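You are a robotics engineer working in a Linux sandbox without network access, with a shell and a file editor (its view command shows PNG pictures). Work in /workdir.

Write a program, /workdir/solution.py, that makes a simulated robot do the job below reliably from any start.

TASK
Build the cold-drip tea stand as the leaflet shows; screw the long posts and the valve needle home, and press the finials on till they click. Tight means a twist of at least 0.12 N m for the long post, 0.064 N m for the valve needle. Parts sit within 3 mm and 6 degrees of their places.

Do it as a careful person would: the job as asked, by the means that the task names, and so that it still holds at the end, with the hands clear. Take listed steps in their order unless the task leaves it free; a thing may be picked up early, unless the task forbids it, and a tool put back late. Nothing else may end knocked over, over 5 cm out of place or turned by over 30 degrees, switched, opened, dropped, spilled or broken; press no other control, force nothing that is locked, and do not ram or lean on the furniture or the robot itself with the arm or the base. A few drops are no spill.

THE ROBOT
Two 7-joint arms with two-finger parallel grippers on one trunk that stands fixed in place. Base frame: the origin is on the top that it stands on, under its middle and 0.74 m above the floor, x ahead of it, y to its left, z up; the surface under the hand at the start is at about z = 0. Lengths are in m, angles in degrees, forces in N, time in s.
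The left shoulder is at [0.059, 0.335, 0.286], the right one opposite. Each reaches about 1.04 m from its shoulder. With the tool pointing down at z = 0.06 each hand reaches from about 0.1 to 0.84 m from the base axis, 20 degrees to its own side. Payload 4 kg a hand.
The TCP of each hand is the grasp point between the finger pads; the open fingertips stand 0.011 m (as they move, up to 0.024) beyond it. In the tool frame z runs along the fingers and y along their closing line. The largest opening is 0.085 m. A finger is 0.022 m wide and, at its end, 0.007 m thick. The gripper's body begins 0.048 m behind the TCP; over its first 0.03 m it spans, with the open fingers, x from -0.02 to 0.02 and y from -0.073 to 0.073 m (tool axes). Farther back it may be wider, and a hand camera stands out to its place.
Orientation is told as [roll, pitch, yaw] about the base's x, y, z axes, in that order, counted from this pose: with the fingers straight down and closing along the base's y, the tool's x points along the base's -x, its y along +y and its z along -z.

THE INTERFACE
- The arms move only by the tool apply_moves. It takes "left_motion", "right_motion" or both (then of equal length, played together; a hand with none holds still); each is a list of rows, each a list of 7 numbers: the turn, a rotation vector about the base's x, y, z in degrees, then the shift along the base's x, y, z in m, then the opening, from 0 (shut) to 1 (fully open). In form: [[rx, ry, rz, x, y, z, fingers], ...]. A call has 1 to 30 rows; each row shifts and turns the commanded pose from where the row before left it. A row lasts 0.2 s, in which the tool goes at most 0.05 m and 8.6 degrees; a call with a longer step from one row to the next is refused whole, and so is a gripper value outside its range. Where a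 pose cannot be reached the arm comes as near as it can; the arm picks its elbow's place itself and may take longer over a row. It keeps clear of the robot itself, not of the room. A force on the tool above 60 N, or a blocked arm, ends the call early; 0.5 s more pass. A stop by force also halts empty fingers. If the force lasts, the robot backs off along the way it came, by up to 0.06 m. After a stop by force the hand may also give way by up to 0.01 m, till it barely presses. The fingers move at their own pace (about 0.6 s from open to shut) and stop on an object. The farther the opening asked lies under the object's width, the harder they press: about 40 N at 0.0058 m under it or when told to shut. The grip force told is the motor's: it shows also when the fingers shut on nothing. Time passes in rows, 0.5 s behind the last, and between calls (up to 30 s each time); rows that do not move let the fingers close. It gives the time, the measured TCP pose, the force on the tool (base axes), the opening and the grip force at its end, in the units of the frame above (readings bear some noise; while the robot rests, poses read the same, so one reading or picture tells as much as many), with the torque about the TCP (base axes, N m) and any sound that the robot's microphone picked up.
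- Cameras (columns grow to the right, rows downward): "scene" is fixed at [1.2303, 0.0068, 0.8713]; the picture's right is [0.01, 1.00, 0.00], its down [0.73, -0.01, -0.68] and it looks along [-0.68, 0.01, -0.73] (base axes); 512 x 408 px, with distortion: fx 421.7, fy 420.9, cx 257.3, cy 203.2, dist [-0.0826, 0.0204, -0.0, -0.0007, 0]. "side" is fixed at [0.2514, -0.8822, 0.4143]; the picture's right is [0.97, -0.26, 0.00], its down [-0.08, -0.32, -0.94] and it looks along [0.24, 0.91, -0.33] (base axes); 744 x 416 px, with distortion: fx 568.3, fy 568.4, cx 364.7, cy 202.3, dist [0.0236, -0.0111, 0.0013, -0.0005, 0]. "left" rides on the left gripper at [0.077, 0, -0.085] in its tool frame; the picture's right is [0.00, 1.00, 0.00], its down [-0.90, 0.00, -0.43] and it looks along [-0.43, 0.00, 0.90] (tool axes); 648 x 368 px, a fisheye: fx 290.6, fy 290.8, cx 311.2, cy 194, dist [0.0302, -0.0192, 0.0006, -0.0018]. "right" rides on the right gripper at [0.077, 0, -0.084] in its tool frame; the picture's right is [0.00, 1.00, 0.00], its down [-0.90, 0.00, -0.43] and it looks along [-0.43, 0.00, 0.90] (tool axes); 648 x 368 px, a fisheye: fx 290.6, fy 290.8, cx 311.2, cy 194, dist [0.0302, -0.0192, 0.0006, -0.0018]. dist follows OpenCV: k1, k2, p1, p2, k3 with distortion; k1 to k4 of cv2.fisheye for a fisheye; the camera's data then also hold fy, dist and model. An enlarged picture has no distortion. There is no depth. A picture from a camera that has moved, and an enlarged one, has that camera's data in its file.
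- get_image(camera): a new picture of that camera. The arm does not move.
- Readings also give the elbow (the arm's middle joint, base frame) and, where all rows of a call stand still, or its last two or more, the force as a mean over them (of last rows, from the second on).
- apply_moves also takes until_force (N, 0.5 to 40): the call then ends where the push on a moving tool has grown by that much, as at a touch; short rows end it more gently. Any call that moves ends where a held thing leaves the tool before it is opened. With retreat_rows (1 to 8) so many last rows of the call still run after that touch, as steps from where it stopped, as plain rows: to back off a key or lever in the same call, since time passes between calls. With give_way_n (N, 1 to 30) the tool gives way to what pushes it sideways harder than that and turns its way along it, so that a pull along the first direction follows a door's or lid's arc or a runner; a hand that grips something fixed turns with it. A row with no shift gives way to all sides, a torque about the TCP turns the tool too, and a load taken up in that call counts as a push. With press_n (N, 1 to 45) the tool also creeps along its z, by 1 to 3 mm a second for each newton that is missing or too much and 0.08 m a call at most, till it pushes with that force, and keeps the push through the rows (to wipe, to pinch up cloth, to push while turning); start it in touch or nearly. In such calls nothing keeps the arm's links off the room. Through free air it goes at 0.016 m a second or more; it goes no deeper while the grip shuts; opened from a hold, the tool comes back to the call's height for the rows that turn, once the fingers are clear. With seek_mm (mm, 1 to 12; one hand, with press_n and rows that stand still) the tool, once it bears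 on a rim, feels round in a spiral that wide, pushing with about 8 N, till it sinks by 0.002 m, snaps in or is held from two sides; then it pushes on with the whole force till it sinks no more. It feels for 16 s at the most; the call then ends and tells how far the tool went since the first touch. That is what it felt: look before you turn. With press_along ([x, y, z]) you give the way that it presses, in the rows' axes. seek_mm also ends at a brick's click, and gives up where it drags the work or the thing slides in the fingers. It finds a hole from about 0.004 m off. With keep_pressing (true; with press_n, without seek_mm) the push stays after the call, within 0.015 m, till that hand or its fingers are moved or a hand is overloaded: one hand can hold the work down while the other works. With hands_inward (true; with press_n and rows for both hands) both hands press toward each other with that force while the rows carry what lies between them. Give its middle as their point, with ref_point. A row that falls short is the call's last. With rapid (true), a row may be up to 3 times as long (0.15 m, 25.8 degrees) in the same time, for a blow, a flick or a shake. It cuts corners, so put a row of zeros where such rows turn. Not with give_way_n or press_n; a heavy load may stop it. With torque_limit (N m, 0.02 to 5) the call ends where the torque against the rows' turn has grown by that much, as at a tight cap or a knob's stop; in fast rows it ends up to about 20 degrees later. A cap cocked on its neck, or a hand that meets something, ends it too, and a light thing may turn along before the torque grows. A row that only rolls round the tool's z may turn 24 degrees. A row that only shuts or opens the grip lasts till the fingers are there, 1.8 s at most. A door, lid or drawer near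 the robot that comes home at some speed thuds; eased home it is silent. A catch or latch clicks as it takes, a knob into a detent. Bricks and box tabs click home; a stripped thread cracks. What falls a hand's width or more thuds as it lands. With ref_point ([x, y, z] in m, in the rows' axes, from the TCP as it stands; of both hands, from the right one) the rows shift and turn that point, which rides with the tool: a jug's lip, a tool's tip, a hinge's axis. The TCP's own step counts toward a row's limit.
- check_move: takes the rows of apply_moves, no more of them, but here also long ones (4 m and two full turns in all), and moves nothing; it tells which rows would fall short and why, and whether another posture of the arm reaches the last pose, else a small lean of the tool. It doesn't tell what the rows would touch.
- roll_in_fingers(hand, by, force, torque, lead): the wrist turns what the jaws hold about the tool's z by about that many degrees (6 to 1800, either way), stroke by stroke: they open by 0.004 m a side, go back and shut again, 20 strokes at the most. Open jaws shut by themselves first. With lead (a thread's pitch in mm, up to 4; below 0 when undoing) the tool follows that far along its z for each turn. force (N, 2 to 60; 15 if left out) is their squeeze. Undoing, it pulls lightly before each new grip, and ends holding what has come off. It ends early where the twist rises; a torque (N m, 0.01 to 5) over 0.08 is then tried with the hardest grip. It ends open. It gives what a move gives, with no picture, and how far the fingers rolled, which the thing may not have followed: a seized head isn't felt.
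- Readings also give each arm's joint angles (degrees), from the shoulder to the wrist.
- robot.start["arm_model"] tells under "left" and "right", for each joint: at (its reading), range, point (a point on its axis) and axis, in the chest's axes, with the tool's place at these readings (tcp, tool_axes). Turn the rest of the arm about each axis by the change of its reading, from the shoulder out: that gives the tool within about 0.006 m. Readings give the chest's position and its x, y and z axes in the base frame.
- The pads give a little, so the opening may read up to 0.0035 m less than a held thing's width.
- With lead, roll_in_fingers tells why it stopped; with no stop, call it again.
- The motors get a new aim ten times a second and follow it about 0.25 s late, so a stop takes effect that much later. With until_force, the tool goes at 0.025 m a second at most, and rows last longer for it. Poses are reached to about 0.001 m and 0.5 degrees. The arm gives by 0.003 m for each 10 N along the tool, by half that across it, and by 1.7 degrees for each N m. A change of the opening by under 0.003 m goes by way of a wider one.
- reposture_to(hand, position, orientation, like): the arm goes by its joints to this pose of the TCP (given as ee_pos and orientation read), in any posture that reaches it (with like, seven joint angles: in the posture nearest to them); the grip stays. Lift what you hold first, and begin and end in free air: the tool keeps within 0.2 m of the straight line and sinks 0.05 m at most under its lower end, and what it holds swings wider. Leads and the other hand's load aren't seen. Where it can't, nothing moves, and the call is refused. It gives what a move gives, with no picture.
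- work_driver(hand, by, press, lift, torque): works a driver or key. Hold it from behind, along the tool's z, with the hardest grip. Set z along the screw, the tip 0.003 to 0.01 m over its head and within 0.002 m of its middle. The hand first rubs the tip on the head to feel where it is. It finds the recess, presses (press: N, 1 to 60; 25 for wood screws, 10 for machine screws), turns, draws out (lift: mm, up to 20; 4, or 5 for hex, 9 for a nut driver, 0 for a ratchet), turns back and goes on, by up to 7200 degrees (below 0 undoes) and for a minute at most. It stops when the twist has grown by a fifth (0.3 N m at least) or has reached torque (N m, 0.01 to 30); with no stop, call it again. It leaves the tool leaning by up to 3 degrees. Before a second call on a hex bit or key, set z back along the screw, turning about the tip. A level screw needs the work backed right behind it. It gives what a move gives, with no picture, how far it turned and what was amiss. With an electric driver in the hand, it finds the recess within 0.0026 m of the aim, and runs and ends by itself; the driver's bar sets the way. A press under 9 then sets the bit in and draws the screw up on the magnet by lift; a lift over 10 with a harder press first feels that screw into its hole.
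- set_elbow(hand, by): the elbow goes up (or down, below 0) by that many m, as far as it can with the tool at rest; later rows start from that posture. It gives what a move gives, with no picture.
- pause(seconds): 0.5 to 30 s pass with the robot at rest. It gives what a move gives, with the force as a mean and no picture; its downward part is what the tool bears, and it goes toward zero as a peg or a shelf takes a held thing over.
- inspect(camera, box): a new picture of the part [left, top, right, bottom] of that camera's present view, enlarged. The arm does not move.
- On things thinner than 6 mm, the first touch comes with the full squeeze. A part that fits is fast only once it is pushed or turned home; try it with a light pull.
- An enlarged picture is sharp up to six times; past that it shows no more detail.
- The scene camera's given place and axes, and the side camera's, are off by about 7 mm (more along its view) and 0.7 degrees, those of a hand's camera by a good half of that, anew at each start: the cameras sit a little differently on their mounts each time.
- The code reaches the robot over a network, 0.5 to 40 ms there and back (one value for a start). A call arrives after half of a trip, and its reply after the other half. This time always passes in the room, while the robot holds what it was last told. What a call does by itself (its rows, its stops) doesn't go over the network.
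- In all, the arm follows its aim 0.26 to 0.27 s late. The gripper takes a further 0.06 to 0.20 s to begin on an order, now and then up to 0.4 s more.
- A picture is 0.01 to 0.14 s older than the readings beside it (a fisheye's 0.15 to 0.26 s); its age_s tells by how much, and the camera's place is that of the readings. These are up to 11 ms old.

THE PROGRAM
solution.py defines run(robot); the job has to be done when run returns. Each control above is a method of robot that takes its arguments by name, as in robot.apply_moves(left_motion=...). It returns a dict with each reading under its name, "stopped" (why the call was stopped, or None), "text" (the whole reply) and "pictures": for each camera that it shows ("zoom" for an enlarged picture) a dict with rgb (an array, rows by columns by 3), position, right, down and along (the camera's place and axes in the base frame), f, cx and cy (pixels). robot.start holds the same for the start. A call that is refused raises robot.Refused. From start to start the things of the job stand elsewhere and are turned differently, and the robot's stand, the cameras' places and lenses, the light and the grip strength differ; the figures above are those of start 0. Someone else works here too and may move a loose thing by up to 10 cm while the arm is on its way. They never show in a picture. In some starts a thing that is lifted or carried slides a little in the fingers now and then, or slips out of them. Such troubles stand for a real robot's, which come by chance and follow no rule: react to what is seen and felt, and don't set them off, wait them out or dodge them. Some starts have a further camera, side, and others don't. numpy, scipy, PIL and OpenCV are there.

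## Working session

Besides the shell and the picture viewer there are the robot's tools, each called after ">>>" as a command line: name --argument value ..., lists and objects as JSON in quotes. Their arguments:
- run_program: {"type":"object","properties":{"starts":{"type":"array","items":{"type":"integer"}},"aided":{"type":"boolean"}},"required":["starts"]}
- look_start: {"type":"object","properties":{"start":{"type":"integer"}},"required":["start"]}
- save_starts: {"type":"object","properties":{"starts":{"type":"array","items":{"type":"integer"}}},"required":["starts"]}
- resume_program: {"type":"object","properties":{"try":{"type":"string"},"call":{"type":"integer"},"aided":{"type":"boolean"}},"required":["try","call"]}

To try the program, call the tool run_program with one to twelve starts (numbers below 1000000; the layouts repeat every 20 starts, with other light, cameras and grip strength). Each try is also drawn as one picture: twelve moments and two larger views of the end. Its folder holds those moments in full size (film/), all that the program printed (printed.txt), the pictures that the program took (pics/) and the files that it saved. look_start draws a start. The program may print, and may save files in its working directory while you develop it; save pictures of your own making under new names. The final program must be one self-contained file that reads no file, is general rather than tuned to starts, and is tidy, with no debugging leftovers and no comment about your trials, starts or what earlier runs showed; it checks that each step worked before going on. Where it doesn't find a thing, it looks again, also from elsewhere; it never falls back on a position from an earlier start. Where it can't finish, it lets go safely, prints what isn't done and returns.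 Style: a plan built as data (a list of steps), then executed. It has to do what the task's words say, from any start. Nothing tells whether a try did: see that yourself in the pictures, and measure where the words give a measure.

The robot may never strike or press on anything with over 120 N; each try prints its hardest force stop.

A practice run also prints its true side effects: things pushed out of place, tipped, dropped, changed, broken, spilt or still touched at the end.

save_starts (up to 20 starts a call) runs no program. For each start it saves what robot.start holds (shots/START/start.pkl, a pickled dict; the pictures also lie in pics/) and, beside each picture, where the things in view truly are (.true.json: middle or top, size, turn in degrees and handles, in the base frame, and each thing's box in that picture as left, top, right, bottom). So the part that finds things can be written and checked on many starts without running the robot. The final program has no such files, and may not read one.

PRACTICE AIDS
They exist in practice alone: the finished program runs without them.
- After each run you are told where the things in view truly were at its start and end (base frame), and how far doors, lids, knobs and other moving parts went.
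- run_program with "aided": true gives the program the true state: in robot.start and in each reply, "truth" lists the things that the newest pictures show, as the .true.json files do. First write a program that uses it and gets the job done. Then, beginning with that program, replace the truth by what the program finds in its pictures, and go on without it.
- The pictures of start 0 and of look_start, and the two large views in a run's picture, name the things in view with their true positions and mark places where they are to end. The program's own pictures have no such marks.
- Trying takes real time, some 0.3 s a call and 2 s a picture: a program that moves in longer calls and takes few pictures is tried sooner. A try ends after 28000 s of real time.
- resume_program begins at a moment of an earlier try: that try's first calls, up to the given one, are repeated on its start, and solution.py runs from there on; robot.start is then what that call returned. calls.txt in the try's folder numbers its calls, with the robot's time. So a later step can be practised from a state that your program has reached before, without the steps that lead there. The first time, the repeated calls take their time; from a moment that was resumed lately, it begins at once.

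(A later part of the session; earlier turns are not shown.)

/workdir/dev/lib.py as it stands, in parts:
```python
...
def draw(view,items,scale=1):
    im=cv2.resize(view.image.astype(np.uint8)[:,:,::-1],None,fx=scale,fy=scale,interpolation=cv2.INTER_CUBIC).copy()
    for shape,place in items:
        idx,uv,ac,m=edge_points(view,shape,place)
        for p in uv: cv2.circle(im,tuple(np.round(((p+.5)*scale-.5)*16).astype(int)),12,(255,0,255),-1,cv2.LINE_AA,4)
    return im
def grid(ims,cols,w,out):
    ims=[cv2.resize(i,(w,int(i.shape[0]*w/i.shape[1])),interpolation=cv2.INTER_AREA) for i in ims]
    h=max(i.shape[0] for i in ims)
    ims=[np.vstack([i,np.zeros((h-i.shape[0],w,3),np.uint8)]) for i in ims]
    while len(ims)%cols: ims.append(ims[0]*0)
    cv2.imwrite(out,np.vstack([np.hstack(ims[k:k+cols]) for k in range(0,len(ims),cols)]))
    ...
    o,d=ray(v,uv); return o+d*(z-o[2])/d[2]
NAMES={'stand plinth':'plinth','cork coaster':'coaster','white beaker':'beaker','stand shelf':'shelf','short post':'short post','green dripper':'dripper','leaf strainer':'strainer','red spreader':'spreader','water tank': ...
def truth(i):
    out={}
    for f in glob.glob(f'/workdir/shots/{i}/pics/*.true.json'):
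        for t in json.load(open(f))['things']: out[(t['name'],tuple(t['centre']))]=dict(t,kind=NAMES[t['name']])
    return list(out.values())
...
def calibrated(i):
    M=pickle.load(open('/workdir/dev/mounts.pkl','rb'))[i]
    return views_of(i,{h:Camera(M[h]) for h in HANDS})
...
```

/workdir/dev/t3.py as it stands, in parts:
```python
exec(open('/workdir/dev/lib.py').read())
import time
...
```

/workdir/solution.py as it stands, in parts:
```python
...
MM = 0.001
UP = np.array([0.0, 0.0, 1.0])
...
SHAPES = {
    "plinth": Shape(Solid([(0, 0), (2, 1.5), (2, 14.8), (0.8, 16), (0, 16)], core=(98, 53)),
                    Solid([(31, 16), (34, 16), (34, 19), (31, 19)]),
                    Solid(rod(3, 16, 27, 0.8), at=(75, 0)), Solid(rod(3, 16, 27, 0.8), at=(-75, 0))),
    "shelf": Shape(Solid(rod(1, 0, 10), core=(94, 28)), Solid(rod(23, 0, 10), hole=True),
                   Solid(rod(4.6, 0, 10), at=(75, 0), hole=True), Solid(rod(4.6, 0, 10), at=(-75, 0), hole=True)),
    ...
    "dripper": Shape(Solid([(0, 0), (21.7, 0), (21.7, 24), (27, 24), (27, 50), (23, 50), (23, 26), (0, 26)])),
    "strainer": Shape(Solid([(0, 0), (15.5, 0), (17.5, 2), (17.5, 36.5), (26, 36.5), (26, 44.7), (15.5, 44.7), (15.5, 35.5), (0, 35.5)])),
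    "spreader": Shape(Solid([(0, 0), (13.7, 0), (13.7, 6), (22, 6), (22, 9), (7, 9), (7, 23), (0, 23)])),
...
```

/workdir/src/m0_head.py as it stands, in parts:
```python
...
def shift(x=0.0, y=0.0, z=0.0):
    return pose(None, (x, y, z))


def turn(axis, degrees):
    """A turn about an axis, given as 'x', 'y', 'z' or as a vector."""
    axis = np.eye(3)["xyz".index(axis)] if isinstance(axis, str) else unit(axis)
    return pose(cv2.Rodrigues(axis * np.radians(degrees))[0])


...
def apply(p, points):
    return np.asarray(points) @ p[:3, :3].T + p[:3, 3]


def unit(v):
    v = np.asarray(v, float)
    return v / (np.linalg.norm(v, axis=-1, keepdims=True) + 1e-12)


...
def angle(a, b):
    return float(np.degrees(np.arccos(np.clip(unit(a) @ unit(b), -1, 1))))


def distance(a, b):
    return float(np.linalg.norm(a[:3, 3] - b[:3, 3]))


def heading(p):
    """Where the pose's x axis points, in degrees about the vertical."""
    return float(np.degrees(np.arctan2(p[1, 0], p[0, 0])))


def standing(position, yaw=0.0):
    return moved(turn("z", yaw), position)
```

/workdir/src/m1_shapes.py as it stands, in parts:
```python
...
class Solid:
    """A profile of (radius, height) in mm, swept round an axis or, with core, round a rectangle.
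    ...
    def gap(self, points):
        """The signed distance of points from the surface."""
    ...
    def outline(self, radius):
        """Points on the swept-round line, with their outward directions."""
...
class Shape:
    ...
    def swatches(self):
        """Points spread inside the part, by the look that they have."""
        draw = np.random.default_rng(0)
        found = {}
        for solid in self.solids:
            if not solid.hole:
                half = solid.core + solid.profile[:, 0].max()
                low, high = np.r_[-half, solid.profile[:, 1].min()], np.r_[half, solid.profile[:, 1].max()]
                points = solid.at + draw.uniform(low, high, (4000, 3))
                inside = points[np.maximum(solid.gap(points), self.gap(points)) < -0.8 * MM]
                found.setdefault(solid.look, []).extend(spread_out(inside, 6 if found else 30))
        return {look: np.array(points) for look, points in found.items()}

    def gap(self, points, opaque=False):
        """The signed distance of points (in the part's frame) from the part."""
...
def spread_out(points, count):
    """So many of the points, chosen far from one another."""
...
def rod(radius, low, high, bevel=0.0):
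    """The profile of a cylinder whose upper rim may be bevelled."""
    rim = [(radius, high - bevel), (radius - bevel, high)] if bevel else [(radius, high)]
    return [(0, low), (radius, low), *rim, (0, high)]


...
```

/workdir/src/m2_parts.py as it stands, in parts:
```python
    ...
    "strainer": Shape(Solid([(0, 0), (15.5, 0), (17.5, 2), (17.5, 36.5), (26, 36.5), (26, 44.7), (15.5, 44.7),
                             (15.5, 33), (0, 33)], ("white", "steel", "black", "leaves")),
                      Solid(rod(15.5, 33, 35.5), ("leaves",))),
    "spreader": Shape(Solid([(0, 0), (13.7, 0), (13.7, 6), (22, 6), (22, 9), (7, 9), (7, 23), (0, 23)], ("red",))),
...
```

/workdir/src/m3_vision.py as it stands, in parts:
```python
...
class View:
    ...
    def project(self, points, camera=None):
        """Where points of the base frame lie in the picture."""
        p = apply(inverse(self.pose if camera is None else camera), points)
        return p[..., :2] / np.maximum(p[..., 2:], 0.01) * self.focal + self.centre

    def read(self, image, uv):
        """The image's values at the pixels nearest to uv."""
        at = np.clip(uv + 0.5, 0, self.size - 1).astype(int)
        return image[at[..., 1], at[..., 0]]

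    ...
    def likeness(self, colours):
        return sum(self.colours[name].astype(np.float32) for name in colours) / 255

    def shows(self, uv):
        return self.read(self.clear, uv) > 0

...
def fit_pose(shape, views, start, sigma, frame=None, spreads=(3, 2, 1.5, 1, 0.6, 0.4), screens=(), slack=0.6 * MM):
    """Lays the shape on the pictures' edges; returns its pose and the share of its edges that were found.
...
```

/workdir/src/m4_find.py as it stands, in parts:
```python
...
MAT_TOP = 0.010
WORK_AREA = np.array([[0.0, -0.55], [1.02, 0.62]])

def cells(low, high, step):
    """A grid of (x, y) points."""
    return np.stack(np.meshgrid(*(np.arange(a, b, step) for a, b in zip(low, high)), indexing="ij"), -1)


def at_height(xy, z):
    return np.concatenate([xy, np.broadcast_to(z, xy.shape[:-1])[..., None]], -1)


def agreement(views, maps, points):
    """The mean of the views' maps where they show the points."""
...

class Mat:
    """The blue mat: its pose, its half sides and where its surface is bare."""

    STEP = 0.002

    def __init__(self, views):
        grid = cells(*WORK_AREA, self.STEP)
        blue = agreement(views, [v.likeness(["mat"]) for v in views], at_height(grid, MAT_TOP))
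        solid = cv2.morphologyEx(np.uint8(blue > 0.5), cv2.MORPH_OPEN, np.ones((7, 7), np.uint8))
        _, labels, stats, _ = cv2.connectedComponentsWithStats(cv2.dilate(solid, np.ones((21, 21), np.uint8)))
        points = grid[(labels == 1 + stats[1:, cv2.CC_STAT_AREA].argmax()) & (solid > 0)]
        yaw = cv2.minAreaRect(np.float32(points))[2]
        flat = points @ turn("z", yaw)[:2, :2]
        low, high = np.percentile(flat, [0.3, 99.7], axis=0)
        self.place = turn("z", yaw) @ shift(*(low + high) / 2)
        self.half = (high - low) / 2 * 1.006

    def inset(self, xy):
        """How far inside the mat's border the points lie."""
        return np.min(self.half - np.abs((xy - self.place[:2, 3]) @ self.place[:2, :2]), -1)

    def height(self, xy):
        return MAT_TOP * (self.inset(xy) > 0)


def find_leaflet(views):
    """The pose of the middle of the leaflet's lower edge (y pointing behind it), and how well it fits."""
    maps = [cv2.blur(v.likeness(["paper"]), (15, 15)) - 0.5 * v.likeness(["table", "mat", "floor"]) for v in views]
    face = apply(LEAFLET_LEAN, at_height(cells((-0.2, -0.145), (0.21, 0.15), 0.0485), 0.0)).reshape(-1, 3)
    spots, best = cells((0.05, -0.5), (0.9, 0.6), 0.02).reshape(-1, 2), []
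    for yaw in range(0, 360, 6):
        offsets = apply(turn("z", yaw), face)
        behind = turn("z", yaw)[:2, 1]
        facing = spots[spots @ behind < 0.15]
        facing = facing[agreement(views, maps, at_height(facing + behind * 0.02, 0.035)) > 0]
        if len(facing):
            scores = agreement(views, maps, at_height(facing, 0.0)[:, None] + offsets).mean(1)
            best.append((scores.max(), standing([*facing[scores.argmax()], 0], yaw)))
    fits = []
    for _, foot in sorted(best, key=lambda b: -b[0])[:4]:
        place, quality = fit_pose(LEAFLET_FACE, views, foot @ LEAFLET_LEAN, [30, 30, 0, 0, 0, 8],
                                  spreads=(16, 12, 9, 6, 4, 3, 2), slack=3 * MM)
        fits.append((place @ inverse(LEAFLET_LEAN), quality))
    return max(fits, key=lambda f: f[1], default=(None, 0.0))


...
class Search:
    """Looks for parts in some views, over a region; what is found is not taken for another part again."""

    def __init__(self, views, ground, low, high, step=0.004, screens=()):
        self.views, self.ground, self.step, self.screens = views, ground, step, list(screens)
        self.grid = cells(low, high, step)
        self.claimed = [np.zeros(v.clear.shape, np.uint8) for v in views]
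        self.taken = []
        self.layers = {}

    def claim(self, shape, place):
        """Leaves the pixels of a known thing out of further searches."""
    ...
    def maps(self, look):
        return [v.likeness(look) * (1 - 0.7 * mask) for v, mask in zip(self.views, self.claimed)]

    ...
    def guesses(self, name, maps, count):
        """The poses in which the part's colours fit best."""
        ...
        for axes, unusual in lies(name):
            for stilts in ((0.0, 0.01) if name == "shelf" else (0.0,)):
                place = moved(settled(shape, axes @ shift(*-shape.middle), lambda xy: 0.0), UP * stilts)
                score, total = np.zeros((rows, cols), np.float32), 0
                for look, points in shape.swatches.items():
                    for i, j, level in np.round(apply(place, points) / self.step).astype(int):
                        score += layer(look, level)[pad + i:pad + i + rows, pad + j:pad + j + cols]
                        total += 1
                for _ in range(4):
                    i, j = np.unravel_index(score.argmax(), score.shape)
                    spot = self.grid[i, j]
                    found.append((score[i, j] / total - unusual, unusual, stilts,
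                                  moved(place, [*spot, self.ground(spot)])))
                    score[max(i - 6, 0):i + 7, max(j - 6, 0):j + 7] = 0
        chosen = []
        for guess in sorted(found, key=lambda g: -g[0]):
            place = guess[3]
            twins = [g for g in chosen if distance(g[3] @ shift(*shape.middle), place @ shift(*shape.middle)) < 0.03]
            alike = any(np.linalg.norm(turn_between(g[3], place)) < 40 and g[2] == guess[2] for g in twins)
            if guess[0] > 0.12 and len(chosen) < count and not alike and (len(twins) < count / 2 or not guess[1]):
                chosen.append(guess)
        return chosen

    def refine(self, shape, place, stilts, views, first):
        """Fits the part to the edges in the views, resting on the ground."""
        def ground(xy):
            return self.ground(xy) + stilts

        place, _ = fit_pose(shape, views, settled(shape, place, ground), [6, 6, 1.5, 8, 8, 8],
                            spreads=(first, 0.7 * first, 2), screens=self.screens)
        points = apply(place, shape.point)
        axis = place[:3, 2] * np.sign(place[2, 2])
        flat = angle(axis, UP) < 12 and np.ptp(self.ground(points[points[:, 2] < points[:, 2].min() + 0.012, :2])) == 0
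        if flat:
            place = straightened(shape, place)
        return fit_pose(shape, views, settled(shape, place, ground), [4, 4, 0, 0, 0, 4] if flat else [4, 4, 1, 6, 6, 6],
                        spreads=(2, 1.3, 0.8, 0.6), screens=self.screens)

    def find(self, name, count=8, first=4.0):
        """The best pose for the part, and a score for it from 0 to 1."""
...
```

View /workdir/pics/a.png

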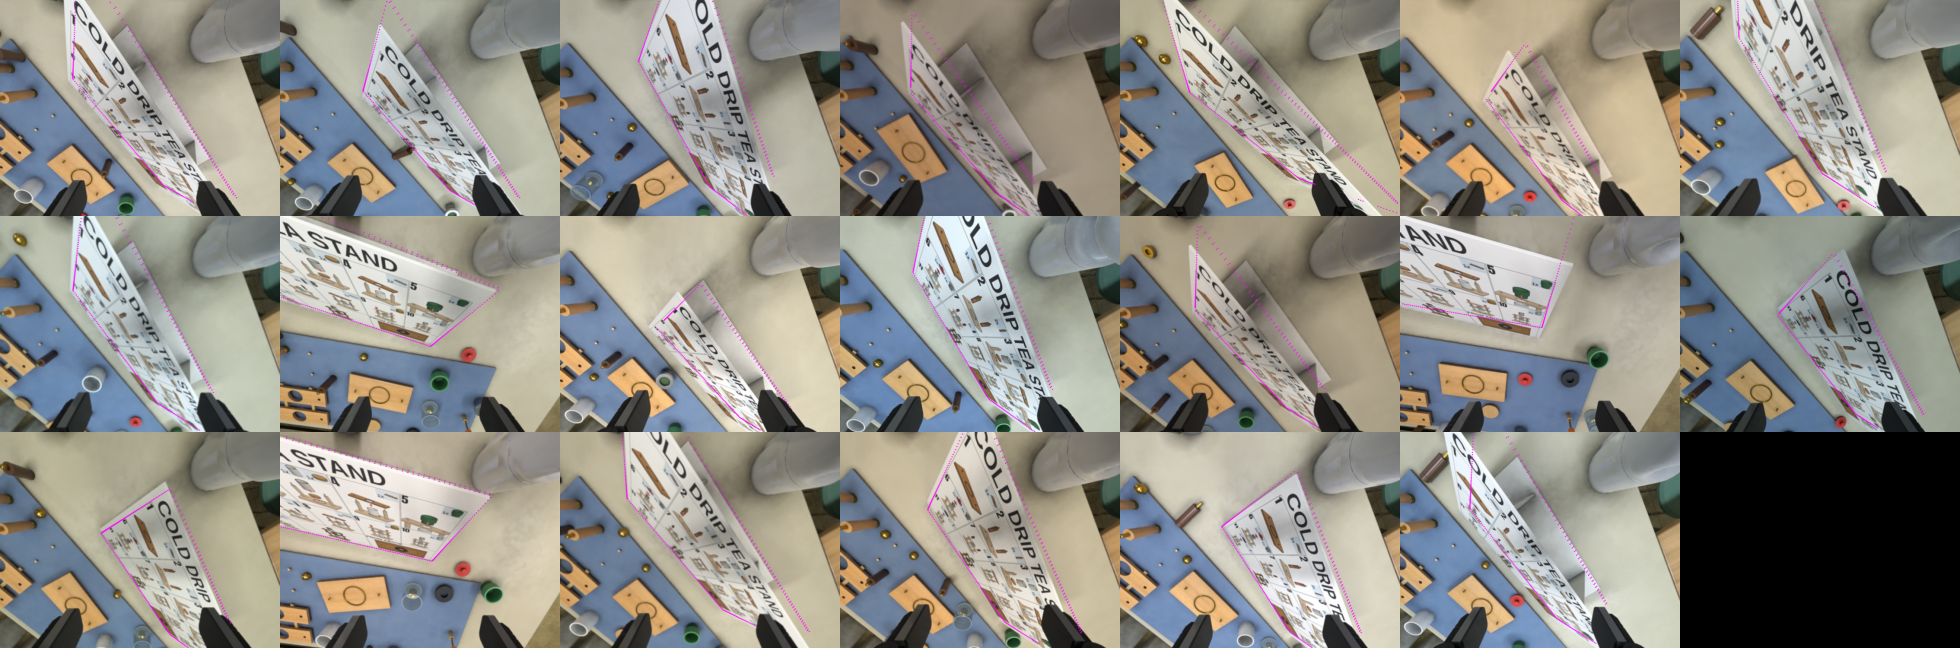

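```bash
cd /workdir && cat > dev/t4.py <<'E'
exec(open('/workdir/dev/lib.py').read())
import time
ORDER=['plinth','shelf','shelf','dripper','spreader','needle','coaster','long post','long post','beaker','lid','short post','short post','strainer','tank','finial','finial']
for i in map(int,sys.argv[1:]):
    cams,V=calibrated(i); V=V[:6]; t0=time.time()
    mat=Mat(V); L,q=find_leaflet(V)
    S=Search(V,mat.height,*WORK_AREA); S.claim(LEAFLET_FACE,L@LEAFLET_LEAN); tr=truth(i); line=f'{i}:'; items=[]; sc=[]
    for n in ORDER:
        P,s=S.find(n)
        if P is None: line+=f' [{n} NONE]'; continue
        S.claim(SHAPES[n],P); items.append((SHAPES[n],P)); c=apply(P,SHAPES[n].middle); tilt=angle(P[:3,2],UP); sc.append(int(s*100))
        if n=='needle':
            if tilt>6: line+=f' [needle {np.round(c,3)} T{tilt:.0f}]'
            continue
        t=min((t for t in tr if t['kind']==n),key=lambda t:np.linalg.norm(c-t['centre'])); e=np.linalg.norm(c-t['centre'])*1000
        if e>4 or abs(tilt-t['tilt'])>6: line+=f" [{n} e{e:.0f} T{tilt:.0f}/{t['tilt']} s{s:.2f}]"
    print(line,'|',*sc,f'{time.time()-t0:.0f}s',flush=True)
    grid([draw(v,items)[:520] for v in V],3,648,f'pics/det{i}.png')
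E
export OMP_NUM_THREADS=1 OPENBLAS_NUM_THREADS=1; (python3 dev/t4.py 0 1 2 3 4 5 6 7 8 9 > /tmp/o1 2>&1 & python3 dev/t4.py 10 11 12 13 14 15 16 17 18 19 > /tmp/o2 2>&1; wait); cat /tmp/o1 /tmp/o2
```

```text
0: [shelf e25 T0/0 s0.34] [shelf e31 T4/0 s0.28] [coaster e7 T2/0 s0.25] [long post e639 T92/0 s0.33] [beaker e580 T0/0 s0.16] [lid e4 T180/0 s0.30] [short post e71 T0/0 s0.27] [short post e103 T0/0 s0.23] [strainer e8 T76/0 s0.31] [finial e3 T86/0 s0.22] [finial e683 T0/0 s0.09] | 39 33 27 67 58 39 25 48 33 16 30 27 23 31 51 22 9 8s
1: [shelf e22 T0/0 s0.38] [dripper e6 T0/0 s0.32] [spreader e887 T0/0 s0.39] [long post e640 T92/0 s0.31] [beaker e10 T180/0 s0.17] [lid e6 T180/0 s0.29] [short post e10 T62/61 s0.22] [short post e380 T87/61 s0.20] [strainer e507 T77/0 s0.21] [finial e5 T0/94 s0.48] [finial e2 T91/0 s0.27] | 53 38 73 32 39 36 50 54 30 16 28 21 19 21 42 47 27 8s
2: [shelf e41 T0/0 s0.25] [shelf e68 T2/0 s0.23] [coaster e4 T1/0 s0.48] [long post e637 T92/0 s0.33] [beaker e819 T180/0 s0.12] [lid e5 T174/27 s0.23] [short post e184 T88/0 s0.19] [strainer e11 T72/0 s0.27] [tank e1 T180/0 s0.23] [finial e528 T92/0 s0.17] | 56 24 23 60 75 32 47 54 33 12 23 50 19 26 23 49 16 9s
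3: [shelf e38 T0/0 s0.21] [shelf e11 T2/0 s0.20] [dripper e14 T180/15 s0.31] [long post e640 T90/0 s0.37] [beaker e526 T90/0 s0.13] [strainer e11 T75/0 s0.24] [finial e5 T88/0 s0.34] | 56 20 19 30 82 36 56 58 37 12 51 62 52 24 24 33 53 9s
4: [shelf e40 T0/0 s0.22] [shelf e49 T2/0 s0.27] [dripper e27 T180/0 s0.27] [long post e96 T91/0 s0.25] [beaker e677 T89/0 s0.06] [lid e5 T173/22 s0.24] [short post e92 T92/90 s0.21] [strainer e13 T73/0 s0.24] [finial e3 T89/0 s0.26] | 48 22 27 27 77 46 72 53 25 5 24 60 21 23 31 66 25 8s
5: [shelf e26 T0/0 s0.21] [long post e644 T90/0 s0.31] [beaker e626 T90/0 s0.12] [short post e279 T0/0 s0.40] [strainer e536 T180/76 s0.32] [finial e7 T88/0 s0.22] [finial e543 T0/0 s0.09] | 50 20 67 48 78 27 44 61 30 11 55 39 50 31 40 22 9 9s
6: [shelf e24 T0/0 s0.37] [shelf e56 T1/0 s0.30] [long post e638 T90/0 s0.33] [beaker e572 T88/0 s0.10] [lid e4 T6/27 s0.34] [strainer e738 T180/0 s0.26] [tank e11 T90/90 s0.20] [finial e2 T87/0 s0.36] [finial e2 T88/0 s0.33] | 58 37 30 49 73 39 55 49 33 10 33 55 51 25 19 35 32 8s
7: [shelf e38 T0/0 s0.23] [shelf e16 T1/0 s0.16] [dripper e10 T61/0 s0.27] [spreader e837 T180/0 s0.40] [coaster e3 T2/21 s0.26] [long post e641 T91/0 s0.30] [beaker e589 T90/0 s0.10] [lid e6 T2/14 s0.17] [short post e284 T0/0 s0.29] [strainer e686 T180/0 s0.27] [finial e637 T0/0 s0.08] | 57 22 16 27 39 37 26 62 30 9 17 28 54 26 41 47 7 8s
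8: [shelf e25 T0/0 s0.35] [shelf e52 T2/0 s0.34] [coaster e7 T0/0 s0.24] [beaker e14 T178/0 s0.23] [short post e86 T91/0 s0.23] [strainer e21 T77/0 s0.24] [finial e10 T88/30 s0.21] | 65 34 34 78 72 42 24 70 67 23 80 62 22 23 52 58 20 8s
9: [shelf e19 T0/0 s0.22] [shelf e56 T3/0 s0.28] [coaster e11 T1/21 s0.21] [long post e203 T92/0 s0.24] [beaker e594 T89/0 s0.14] [strainer e9 T77/0 s0.27] [finial e685 T90/0 s0.17] | 45 22 28 58 72 46 20 61 23 14 61 51 45 27 36 16 33 8s
10: [shelf e24 T0/0 s0.36] [shelf e51 T4/0 s0.25] [dripper e12 T61/0 s0.28] [long post e5 T0/0 s0.38] [long post e176 T90/0 s0.20] [beaker e649 T88/0 s0.18] [lid e14 T2/0 s0.23] [short post e5 T0/0 s0.44] [short post e19 T66/90 s0.35] [strainer e784 T180/0 s0.24] [finial e3 T90/0 s0.37] [finial e628 T90/0 s0.22] | 40 35 24 28 44 45 48 38 20 18 22 43 35 23 37 37 21 8s
11: [shelf e52 T3/0 s0.31] [dripper e5 T0/0 s0.27] [spreader e594 T180/34 s0.55] [long post e641 T89/0 s0.29] [beaker e13 T89/18 s0.20] [short post e114 T88/0 s0.16] [strainer e9 T78/0 s0.24] [finial e3 T89/158 s0.42] [finial e7 T90/0 s0.19] | 44 30 69 26 54 36 55 60 29 20 55 39 15 24 34 42 19 8s
12: [shelf e33 T0/0 s0.19] [shelf e17 T1/0 s0.15] [dripper e9 T58/0 s0.37] [coaster e7 T0/0 s0.17] [beaker e11 T2/0 s0.21] [short post e416 T29/0 s0.37] [strainer e7 T75/0 s0.31] [tank e6 T0/0 s0.26] [finial e2 T89/0 s0.36] | 53 19 15 37 78 44 16 69 58 21 84 58 37 30 25 36 41 9s
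13: [shelf e40 T0/0 s0.19] [shelf e45 T2/0 s0.13] [long post e297 T91/0 s0.18] [short post e221 T88/0 s0.20] [strainer e826 T0/0 s0.29] [tank e8 T178/0 s0.22] [finial e808 T90/0 s0.23] [finial e5 T90/0 s0.19] | 53 18 13 47 61 27 56 45 18 31 71 43 20 29 22 23 18 8s
14: [shelf e37 T0/0 s0.22] [shelf e66 T2/0 s0.20] [spreader e920 T130/0 s0.40] [coaster e9 T1/0 s0.15] [long post e639 T89/0 s0.32] [beaker e772 T90/0 s0.08] [lid e8 T6/0 s0.35] [short post e4 T0/0 s0.33] [finial e3 T89/0 s0.38] | 41 21 20 51 40 32 14 50 31 7 34 52 33 39 45 37 39 9s
15: [shelf e41 T0/0 s0.21] [shelf e17 T2/0 s0.13] [dripper e9 T61/0 s0.30] [coaster e288 T0/18 s0.19] [beaker e6 T180/0 s0.19] [strainer e21 T73/0 s0.28] [finial e3 T0/180 s0.55] [finial e3 T90/0 s0.22] | 55 20 13 29 81 36 18 67 66 18 86 51 48 27 51 54 21 9s
16: [shelf e41 T0/0 s0.17] [shelf e67 T1/0 s0.19] [long post e149 T89/0 s0.17] [beaker e11 T179/0 s0.21] [short post e177 T90/0 s0.19] [short post e769 T0/0 s0.24] [strainer e5 T73/0 s0.23] [tank e5 T180/0 s0.18] [finial e7 T86/0 s0.16] | 46 17 19 45 58 24 73 47 16 20 63 18 23 23 17 35 15 9s
17: [shelf e37 T0/0 s0.21] [shelf e14 T2/0 s0.16] [dripper e9 T59/0 s0.29] [spreader e5 T28/0 s0.36] [long post e637 T90/0 s0.21] [beaker e825 T90/0 s0.08] [lid e6 T180/0 s0.27] [short post e585 T90/0 s0.35] [strainer e732 T78/0 s0.23] | 51 21 15 29 35 33 58 52 21 8 27 49 35 22 43 45 37 8s
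18: [shelf e26 T0/0 s0.34] [shelf e25 T0/0 s0.34] [dripper e4 T93/0 s0.36] [spreader e898 T0/0 s0.45] [long post e642 T90/0 s0.36] [beaker e816 T0/0 s0.12] [short post e56 T2/0 s0.20] [strainer e527 T74/0 s0.20] [finial e459 T89/0 s0.35] | 50 34 33 35 44 32 61 65 36 11 63 27 19 20 49 44 35 8s
19: [shelf e22 T0/0 s0.39] [shelf e37 T0/0 s0.18] [spreader e857 T132/0 s0.40] [coaster e7 T3/0 s0.26] [long post e642 T89/0 s0.31] [beaker e594 T90/0 s0.11] [lid e706 T180/0 s0.20] [short post e132 T0/0 s0.32] [strainer e680 T180/76 s0.22] [finial e507 T90/0 s0.14] | 56 38 18 70 39 37 25 59 30 11 19 41 31 21 40 45 14 8s
```

View /workdir/pics/det0.png

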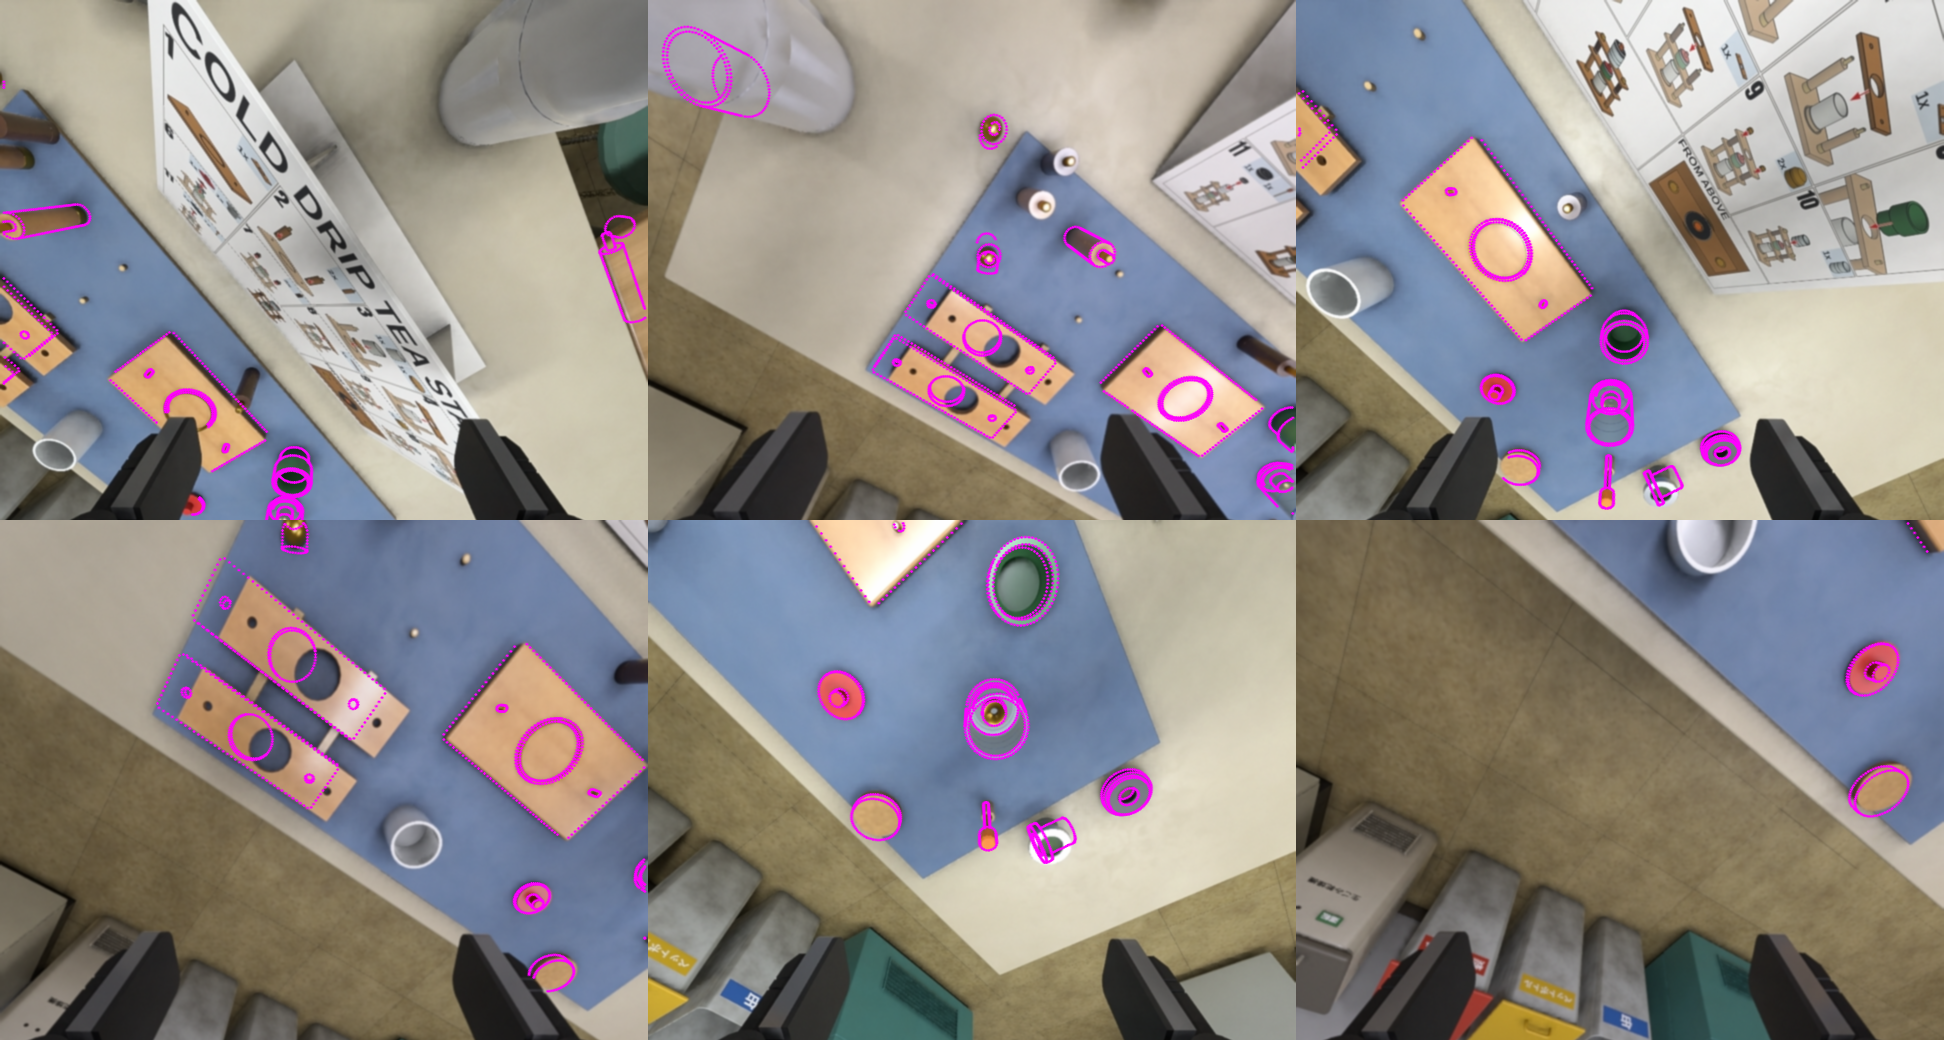

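```bash
cd /workdir && cat > dev/t2.py <<'E'
exec(open('/workdir/dev/lib.py').read())
cams,V=calibrated(0); V=V[:6]; mat=Mat(V); S=Search(V,mat.height,*WORK_AREA)
for n in ('shelf','coaster','strainer'):
    sh=SHAPES[n]; maps={look:S.maps(look) for look in sh.swatches}
    print(n,[(l,len(p)) for l,p in sh.swatches.items()])
    for g in S.guesses(n,maps,8): print(round(g[0],2),g[1],g[2],g[3][:3,3],round(heading(g[3])),round(angle(g[3][:3,2],UP)))
print(np.round(list(SHAPES['shelf'].swatches.values())[0]*1000).tolist())
E
export OMP_NUM_THREADS=1 OPENBLAS_NUM_THREADS=1; python3 dev/t2.py
```

```text
shelf [(('wood', 'glossy wood'), 6)]
0.95 0.0 0.01 [0.44  0.034 0.02 ] 35 0
0.95 0.0 0.01 [0.476 0.026 0.02 ] 50 0
0.95 0.0 0.01 [0.452 0.006 0.02 ] 40 0
0.95 0.0 0.0 [0.452 0.022 0.01 ] 40 0
0.94 0.0 0.0 [0.496 0.046 0.01 ] 45 0
0.93 0.0 0.01 [0.468 0.058 0.02 ] 20 0
0.92 0.0 0.01 [ 0.404 -0.214  0.02 ] 40 0
0.91 0.0 0.01 [ 0.408 -0.238  0.02 ] 170 0
coaster [(('wood',), 6)]
0.93 0.0 0.0 [ 0.452 -0.014  0.01 ] 0 0
0.89 0.0 0.0 [0.42  0.018 0.01 ] 0 0
0.89 0.0 0.0 [ 0.4   -0.282  0.01 ] 0 0
0.83 0.0 0.0 [ 0.336 -0.218  0.01 ] 0 0
strainer [(('white', 'steel', 'black', 'leaves'), 6), (('leaves',), 6)]
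0.69 0.05 0.0 [0.072  0.482  0.0447] 0 180
0.67 0.0 0.0 [0.076 0.466 0.   ] 0 0
0.66 0.04 0.0 [0.0988 0.4432 0.0165] 120 76
0.65 0.04 0.0 [0.0744 0.4291 0.0165] 75 76
0.61 0.04 0.0 [0.0452 0.4888 0.0165] -30 76
0.56 0.04 0.0 [0.7812 0.3328 0.0165] -60 76
0.55 0.04 0.0 [0.8056 0.3429 0.0165] -105 76
0.5 0.04 0.0 [0.8369 0.3004 0.0165] 165 76
[[94.0, -28.0, 3.0], [10.0, 27.0, 9.0], [-36.0, -27.0, 2.0], [72.0, 27.0, 1.0], [34.0, -27.0, 8.0], [-40.0, 24.0, 7.0]]
```

```bash
cd /workdir && python3 - <<'E'
s=open('src/m1_shapes.py').read()
s=s.replace('''                found.setdefault(solid.look, []).extend(spread_out(inside, 6 if found else 30))''','''                count = 6 if found else 36
                found.setdefault(solid.look, []).extend(spread_out(inside, count))''')
s=s.replace('self.gap(points)) < -0.8 * MM]','self.gap(points)) < -1.2 * MM]')
open('src/m1_shapes.py','w').write(s)
s=open('src/m2_parts.py').read()
s=s.replace('Solid(rod(15.5, 33, 35.5), ("leaves",))','Solid(rod(15.5, 31, 35.5), ("leaves",))').replace('(15.5, 33), (0, 33)]','(15.5, 35.5), (0, 35.5)]')
open('src/m2_parts.py','w').write(s)
s=open('src/m4_find.py').read()
a=s.index('class Mat:'); b=s.index('def find_leaflet')
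s=s[:a]+'''class Table:
    """The table's top and the blue mat on it."""

    STEP = 0.002

    def __init__(self, views):
        grid = cells(*WORK_AREA, self.STEP)
        blue = agreement(views, [v.likeness(["mat"]) for v in views], at_height(grid, MAT_TOP))
        points = grid[self.largest_patch(blue > 0.5)]
        yaw = cv2.minAreaRect(np.float32(points))[2]
        low, high = np.percentile(points @ turn("z", yaw)[:2, :2], [0.3, 99.7], axis=0)
        self.mat = turn("z", yaw) @ shift(*(low + high) / 2)
        self.half = (high - low) / 2 * 1.006
        top = agreement(views, [v.likeness(["mat", "table", "paper"]) for v in views], at_height(grid, 0.0))
        self.outline = cv2.convexHull(np.float32(grid[self.largest_patch(top > 0.6)]))

    @staticmethod
    def largest_patch(mask):
        solid = cv2.morphologyEx(np.uint8(mask), cv2.MORPH_OPEN, np.ones((7, 7), np.uint8))
        _, labels, stats, _ = cv2.connectedComponentsWithStats(cv2.dilate(solid, np.ones((15, 15), np.uint8)))
        return (labels == 1 + stats[1:, cv2.CC_STAT_AREA].argmax()) & (solid > 0)

    def inset(self, xy):
        """How far inside the mat's border the points lie."""
        return np.min(self.half - np.abs((xy - self.mat[:2, 3]) @ self.mat[:2, :2]), -1)

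    def height(self, xy):
        return MAT_TOP * (self.inset(xy) > 0)

    def bears(self, xy):
        """Which of the points are places where a part could lie."""
        corners = self.outline[:, 0]
        inward = unit(np.roll(corners, -1, 0) - corners)[:, ::-1] * [-1, 1]
        on_top = np.all(xy @ inward.T - np.sum(corners * inward, 1) > -0.01, -1)
        return on_top & (np.linalg.norm(xy[..., None, :] - PILLARS, axis=-1).min(-1) > 0.06)


'''+s[b:]
s=s.replace('WORK_AREA = ','PILLARS = np.array([[0.06, 0.33], [0.06, -0.33], [0.0, 0.0]])\nWORK_AREA = ')
s=s.replace('''    def __init__(self, views, ground, low, high, step=0.004, screens=()):
        self.views, self.ground, self.step, self.screens = views, ground, step, list(screens)
        self.grid = cells(low, high, step)
''','''    def __init__(self, views, table, low, high, step=0.004, screens=()):
        self.views, self.ground, self.step, self.screens = views, table.height, step, list(screens)
        self.grid = cells(low, high, step)
        self.possible = table.bears(self.grid)
''')
s=s.replace('''                for _ in range(4):
                    i, j = np.unravel''','''                score *= self.possible
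                for _ in range(4):
                    i, j = np.unravel''')
a=s.index('        chosen = []\n'); b=s.index('    def refine')
s=s[:a]+'''        chosen = []
        for guess in sorted(found, key=lambda g: -g[0]):
            score, unusual, stilts, place = guess
            peers = [g for g in chosen if bool(g[1]) == bool(unusual)]
            twins = [g for g in peers if distance(g[3] @ shift(*shape.middle), place @ shift(*shape.middle)) < 0.025]
            alike = any(angle(g[3][:3, 2], place[:3, 2]) < 40 and g[2] == stilts for g in twins)
            if score > 0.12 and len(peers) < (count if unusual else 4) and not alike and len(twins) < 4:
                chosen.append(guess)
        return chosen

'''+s[b:]
open('src/m4_find.py','w').write(s)
s=open('dev/t4.py').read()
s=s.replace('Mat(V)','Table(V)').replace('mat.height','mat')
open('dev/t4.py','w').write(s)
E
export OMP_NUM_THREADS=1 OPENBLAS_NUM_THREADS=1; (python3 dev/t4.py 0 1 2 3 4 5 6 7 8 9 > /tmp/o1 2>&1 & python3 dev/t4.py 10 11 12 13 14 15 16 17 18 19 > /tmp/o2 2>&1; wait); cat /tmp/o1 /tmp/o2
```

```text
0: [coaster e7 T2/0 s0.27] [long post e669 T89/0 s0.37] [short post e141 T91/0 s0.35] [strainer e2 T76/0 s0.39] | 48 70 62 69 60 52 27 53 36 32 60 51 34 38 63 75 65 11s
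1: [beaker e5 T0/0 s0.36] [strainer e515 T180/0 s0.22] | 62 75 74 63 82 45 62 60 31 35 70 69 52 22 53 59 59 12s
2: [coaster e4 T1/0 s0.51] [lid e2 T1/27 s0.33] [strainer e570 T83/0 s0.36] | 68 80 75 63 76 41 51 68 57 47 33 57 53 36 50 54 52 11s
3: [dripper e3 T88/15 s0.28] [long post e609 T29/0 s0.39] [short post e5 T0/0 s0.41] | 64 79 79 27 83 46 65 59 38 32 55 65 40 37 47 71 61 12s
4: [dripper e9 T55/0 s0.36] [long post e672 T89/0 s0.39] [lid e2 T7/22 s0.39] [short post e20 T60/90 s0.43] [finial e1 T90/0 s0.61] | 60 68 65 35 79 59 84 59 38 40 39 64 42 57 44 67 61 10s
5: [long post e615 T30/0 s0.34] [strainer e9 T0/76 s0.21] | 59 69 63 48 81 36 52 63 34 37 56 56 43 21 48 80 41 11s
6: [dripper e5 T90/0 s0.27] [long post e603 T61/0 s0.33] [beaker e4 T0/0 s0.35] [lid e4 T6/27 s0.37] [strainer e4 T76/0 s0.28] [tank e4 T91/90 s0.23] | 68 70 69 26 72 50 71 54 32 34 36 62 54 28 23 58 54 11s
7: [dripper e5 T91/0 s0.26] [coaster e3 T3/21 s0.41] [lid e3 T3/14 s0.23] [strainer e683 T0/0 s0.15] | 62 73 72 26 73 49 41 63 62 49 23 59 50 15 47 80 49 10s
8: [strainer e7 T2/0 s0.35] [finial e4 T0/30 s0.60] | 71 69 63 77 74 54 72 77 72 35 45 66 61 35 63 66 60 12s
9: [coaster e6 T2/21 s0.28] [long post e641 T91/0 s0.40] [beaker e1 T179/0 s0.59] [finial e1 T180/0 s0.76] | 55 79 71 53 74 43 27 65 39 59 60 67 49 58 46 75 60 12s
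10: [dripper e9 T58/0 s0.27] [long post e5 T0/0 s0.52] [long post e671 T91/0 s0.36] [beaker e1 T179/0 s0.51] [short post e5 T0/0 s0.44] [strainer e3 T75/0 s0.28] | 49 76 70 26 51 55 56 52 35 50 46 77 44 28 43 58 43 11s
11: [long post e641 T89/0 s0.34] [beaker e3 T26/18 s0.33] [lid e5 T5/0 s0.40] [strainer e20 T78/0 s0.31] [finial e2 T89/158 s0.45] | 53 71 62 53 46 31 63 62 34 32 39 47 47 30 40 58 45 12s
12: [dripper e4 T91/0 s0.30] [strainer e4 T76/0 s0.35] [tank e8 T29/0 s0.27] [finial e1 T92/0 s0.35] | 59 66 57 30 81 54 72 71 59 34 84 56 52 35 27 59 35 11s
13: [dripper e11 T4/0 s0.32] [spreader e2 T6/25 s0.41] [long post e613 T31/0 s0.38] [beaker e5 T1/0 s0.30] [strainer e9 T73/0 s0.31] | 61 59 54 31 40 30 62 50 37 30 71 55 51 30 53 49 45 11s
14: [long post e652 T92/0 s0.41] [lid e6 T178/0 s0.39] [strainer e13 T74/0 s0.29] [finial e3 T90/0 s0.41] | 49 62 59 51 67 44 45 52 41 32 38 57 43 29 52 52 40 11s
15: [dripper e4 T88/0 s0.26] [coaster e2 T3/18 s0.40] [strainer e7 T78/0 s0.27] [finial e3 T0/180 s0.63] | 62 52 51 26 81 44 39 70 69 51 86 54 47 27 62 63 51 11s
16: [beaker e1 T178/0 s0.54] [short post e1 T180/0 s0.54] | 56 64 59 52 57 43 81 67 50 53 63 54 50 55 43 42 40 11s
17: [dripper e3 T87/0 s0.24] [long post e613 T30/0 s0.34] [beaker e0 T180/0 s0.54] | 61 64 56 24 61 49 68 53 34 54 56 52 51 29 52 54 50 11s
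18: [beaker e9 T0/0 s0.23] [short post e4 T180/0 s0.57] [strainer e538 T0/0 s0.18] | 60 67 59 52 77 48 70 71 70 23 63 57 55 17 57 51 41 12s
19: [strainer e669 T75/76 s0.19] [finial e3 T0/158 s0.72] | 66 79 75 73 71 47 73 66 62 58 62 40 40 18 51 71 55 12s
```

```bash
cd /workdir && cat > dev/t2.py <<'E'
exec(open('/workdir/dev/lib.py').read())
ims=[]
for i,n in ((17,'dripper'),(7,'strainer'),(18,'beaker'),(0,'coaster'),(13,'strainer'),(9,'beaker')):
    cams,V=calibrated(i); V=V[:6]; t=[t for t in truth(i) if t['kind']==n][0]; sh=SHAPES[n]; P=standing(np.array(t['centre'])-sh.middle); row=[]
    for v in V:
        c=v.project(np.array(t['centre']))
        if v.shows(c):
            p,q=fit_pose(sh,[v],P,[4,4,0,0,0,0],spreads=(3,2,1.3,.8,.6)); print(i,n,v.hand,np.round((p-P)[:3,3]*1000,1),round(q,2))
            row.append(cv2.getRectSubPix(draw(v,[(sh,P)],2.5),(300,300),tuple(map(float,c*2.5))))
    ims+=(row+[row[0]*0]*3)[:3]
grid(ims,6,300,'pics/a.png')
E
export OMP_NUM_THREADS=1 OPENBLAS_NUM_THREADS=1; python3 dev/t2.py
```

```text
17 dripper left [ 0.7  0.1 -0. ] 0.57
17 dripper left [ 1.   0.5 -0. ] 0.77
17 dripper left [ 0.8 -0.3 -0. ] 0.8
7 strainer left [-3.5  0.4 -0. ] 0.75
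7 strainer left [-2.7  0.7 -0. ] 0.79
18 beaker left [-0.3 -0.1  0. ] 0.92
18 beaker left [-0.3 -0.2  0. ] 0.77
18 beaker left [-0.6  0.3 -0. ] 0.78
0 coaster left [ 1.1 -1.6  0. ] 0.93
0 coaster left [ 0.9 -1.3  0. ] 0.82
0 coaster right [2.4 1.2 0. ] 0.76
0 coaster left [ 0.8 -0.9  0. ] 0.93
0 coaster right [-0.1 -0.6  0. ] 0.88
13 strainer left [0.6 2.  0. ] 0.84
13 strainer left [ 0.9  0.9 -0. ] 0.87
13 strainer right [2.4 1.5 0. ] 0.81
13 strainer left [ 1.4  0.5 -0. ] 0.83
13 strainer right [1.  1.2 0. ] 0.73
9 beaker left [-0.1 -1.4  0. ] 0.68
9 beaker right [-1.  -0.7 -0. ] 0.7
9 beaker left [ 0.8 -1.6  0. ] 0.76
9 beaker right [ 0.6 -0.4 -0. ] 0.88
9 beaker right [ 0.4 -1.5  0. ] 0.82
```

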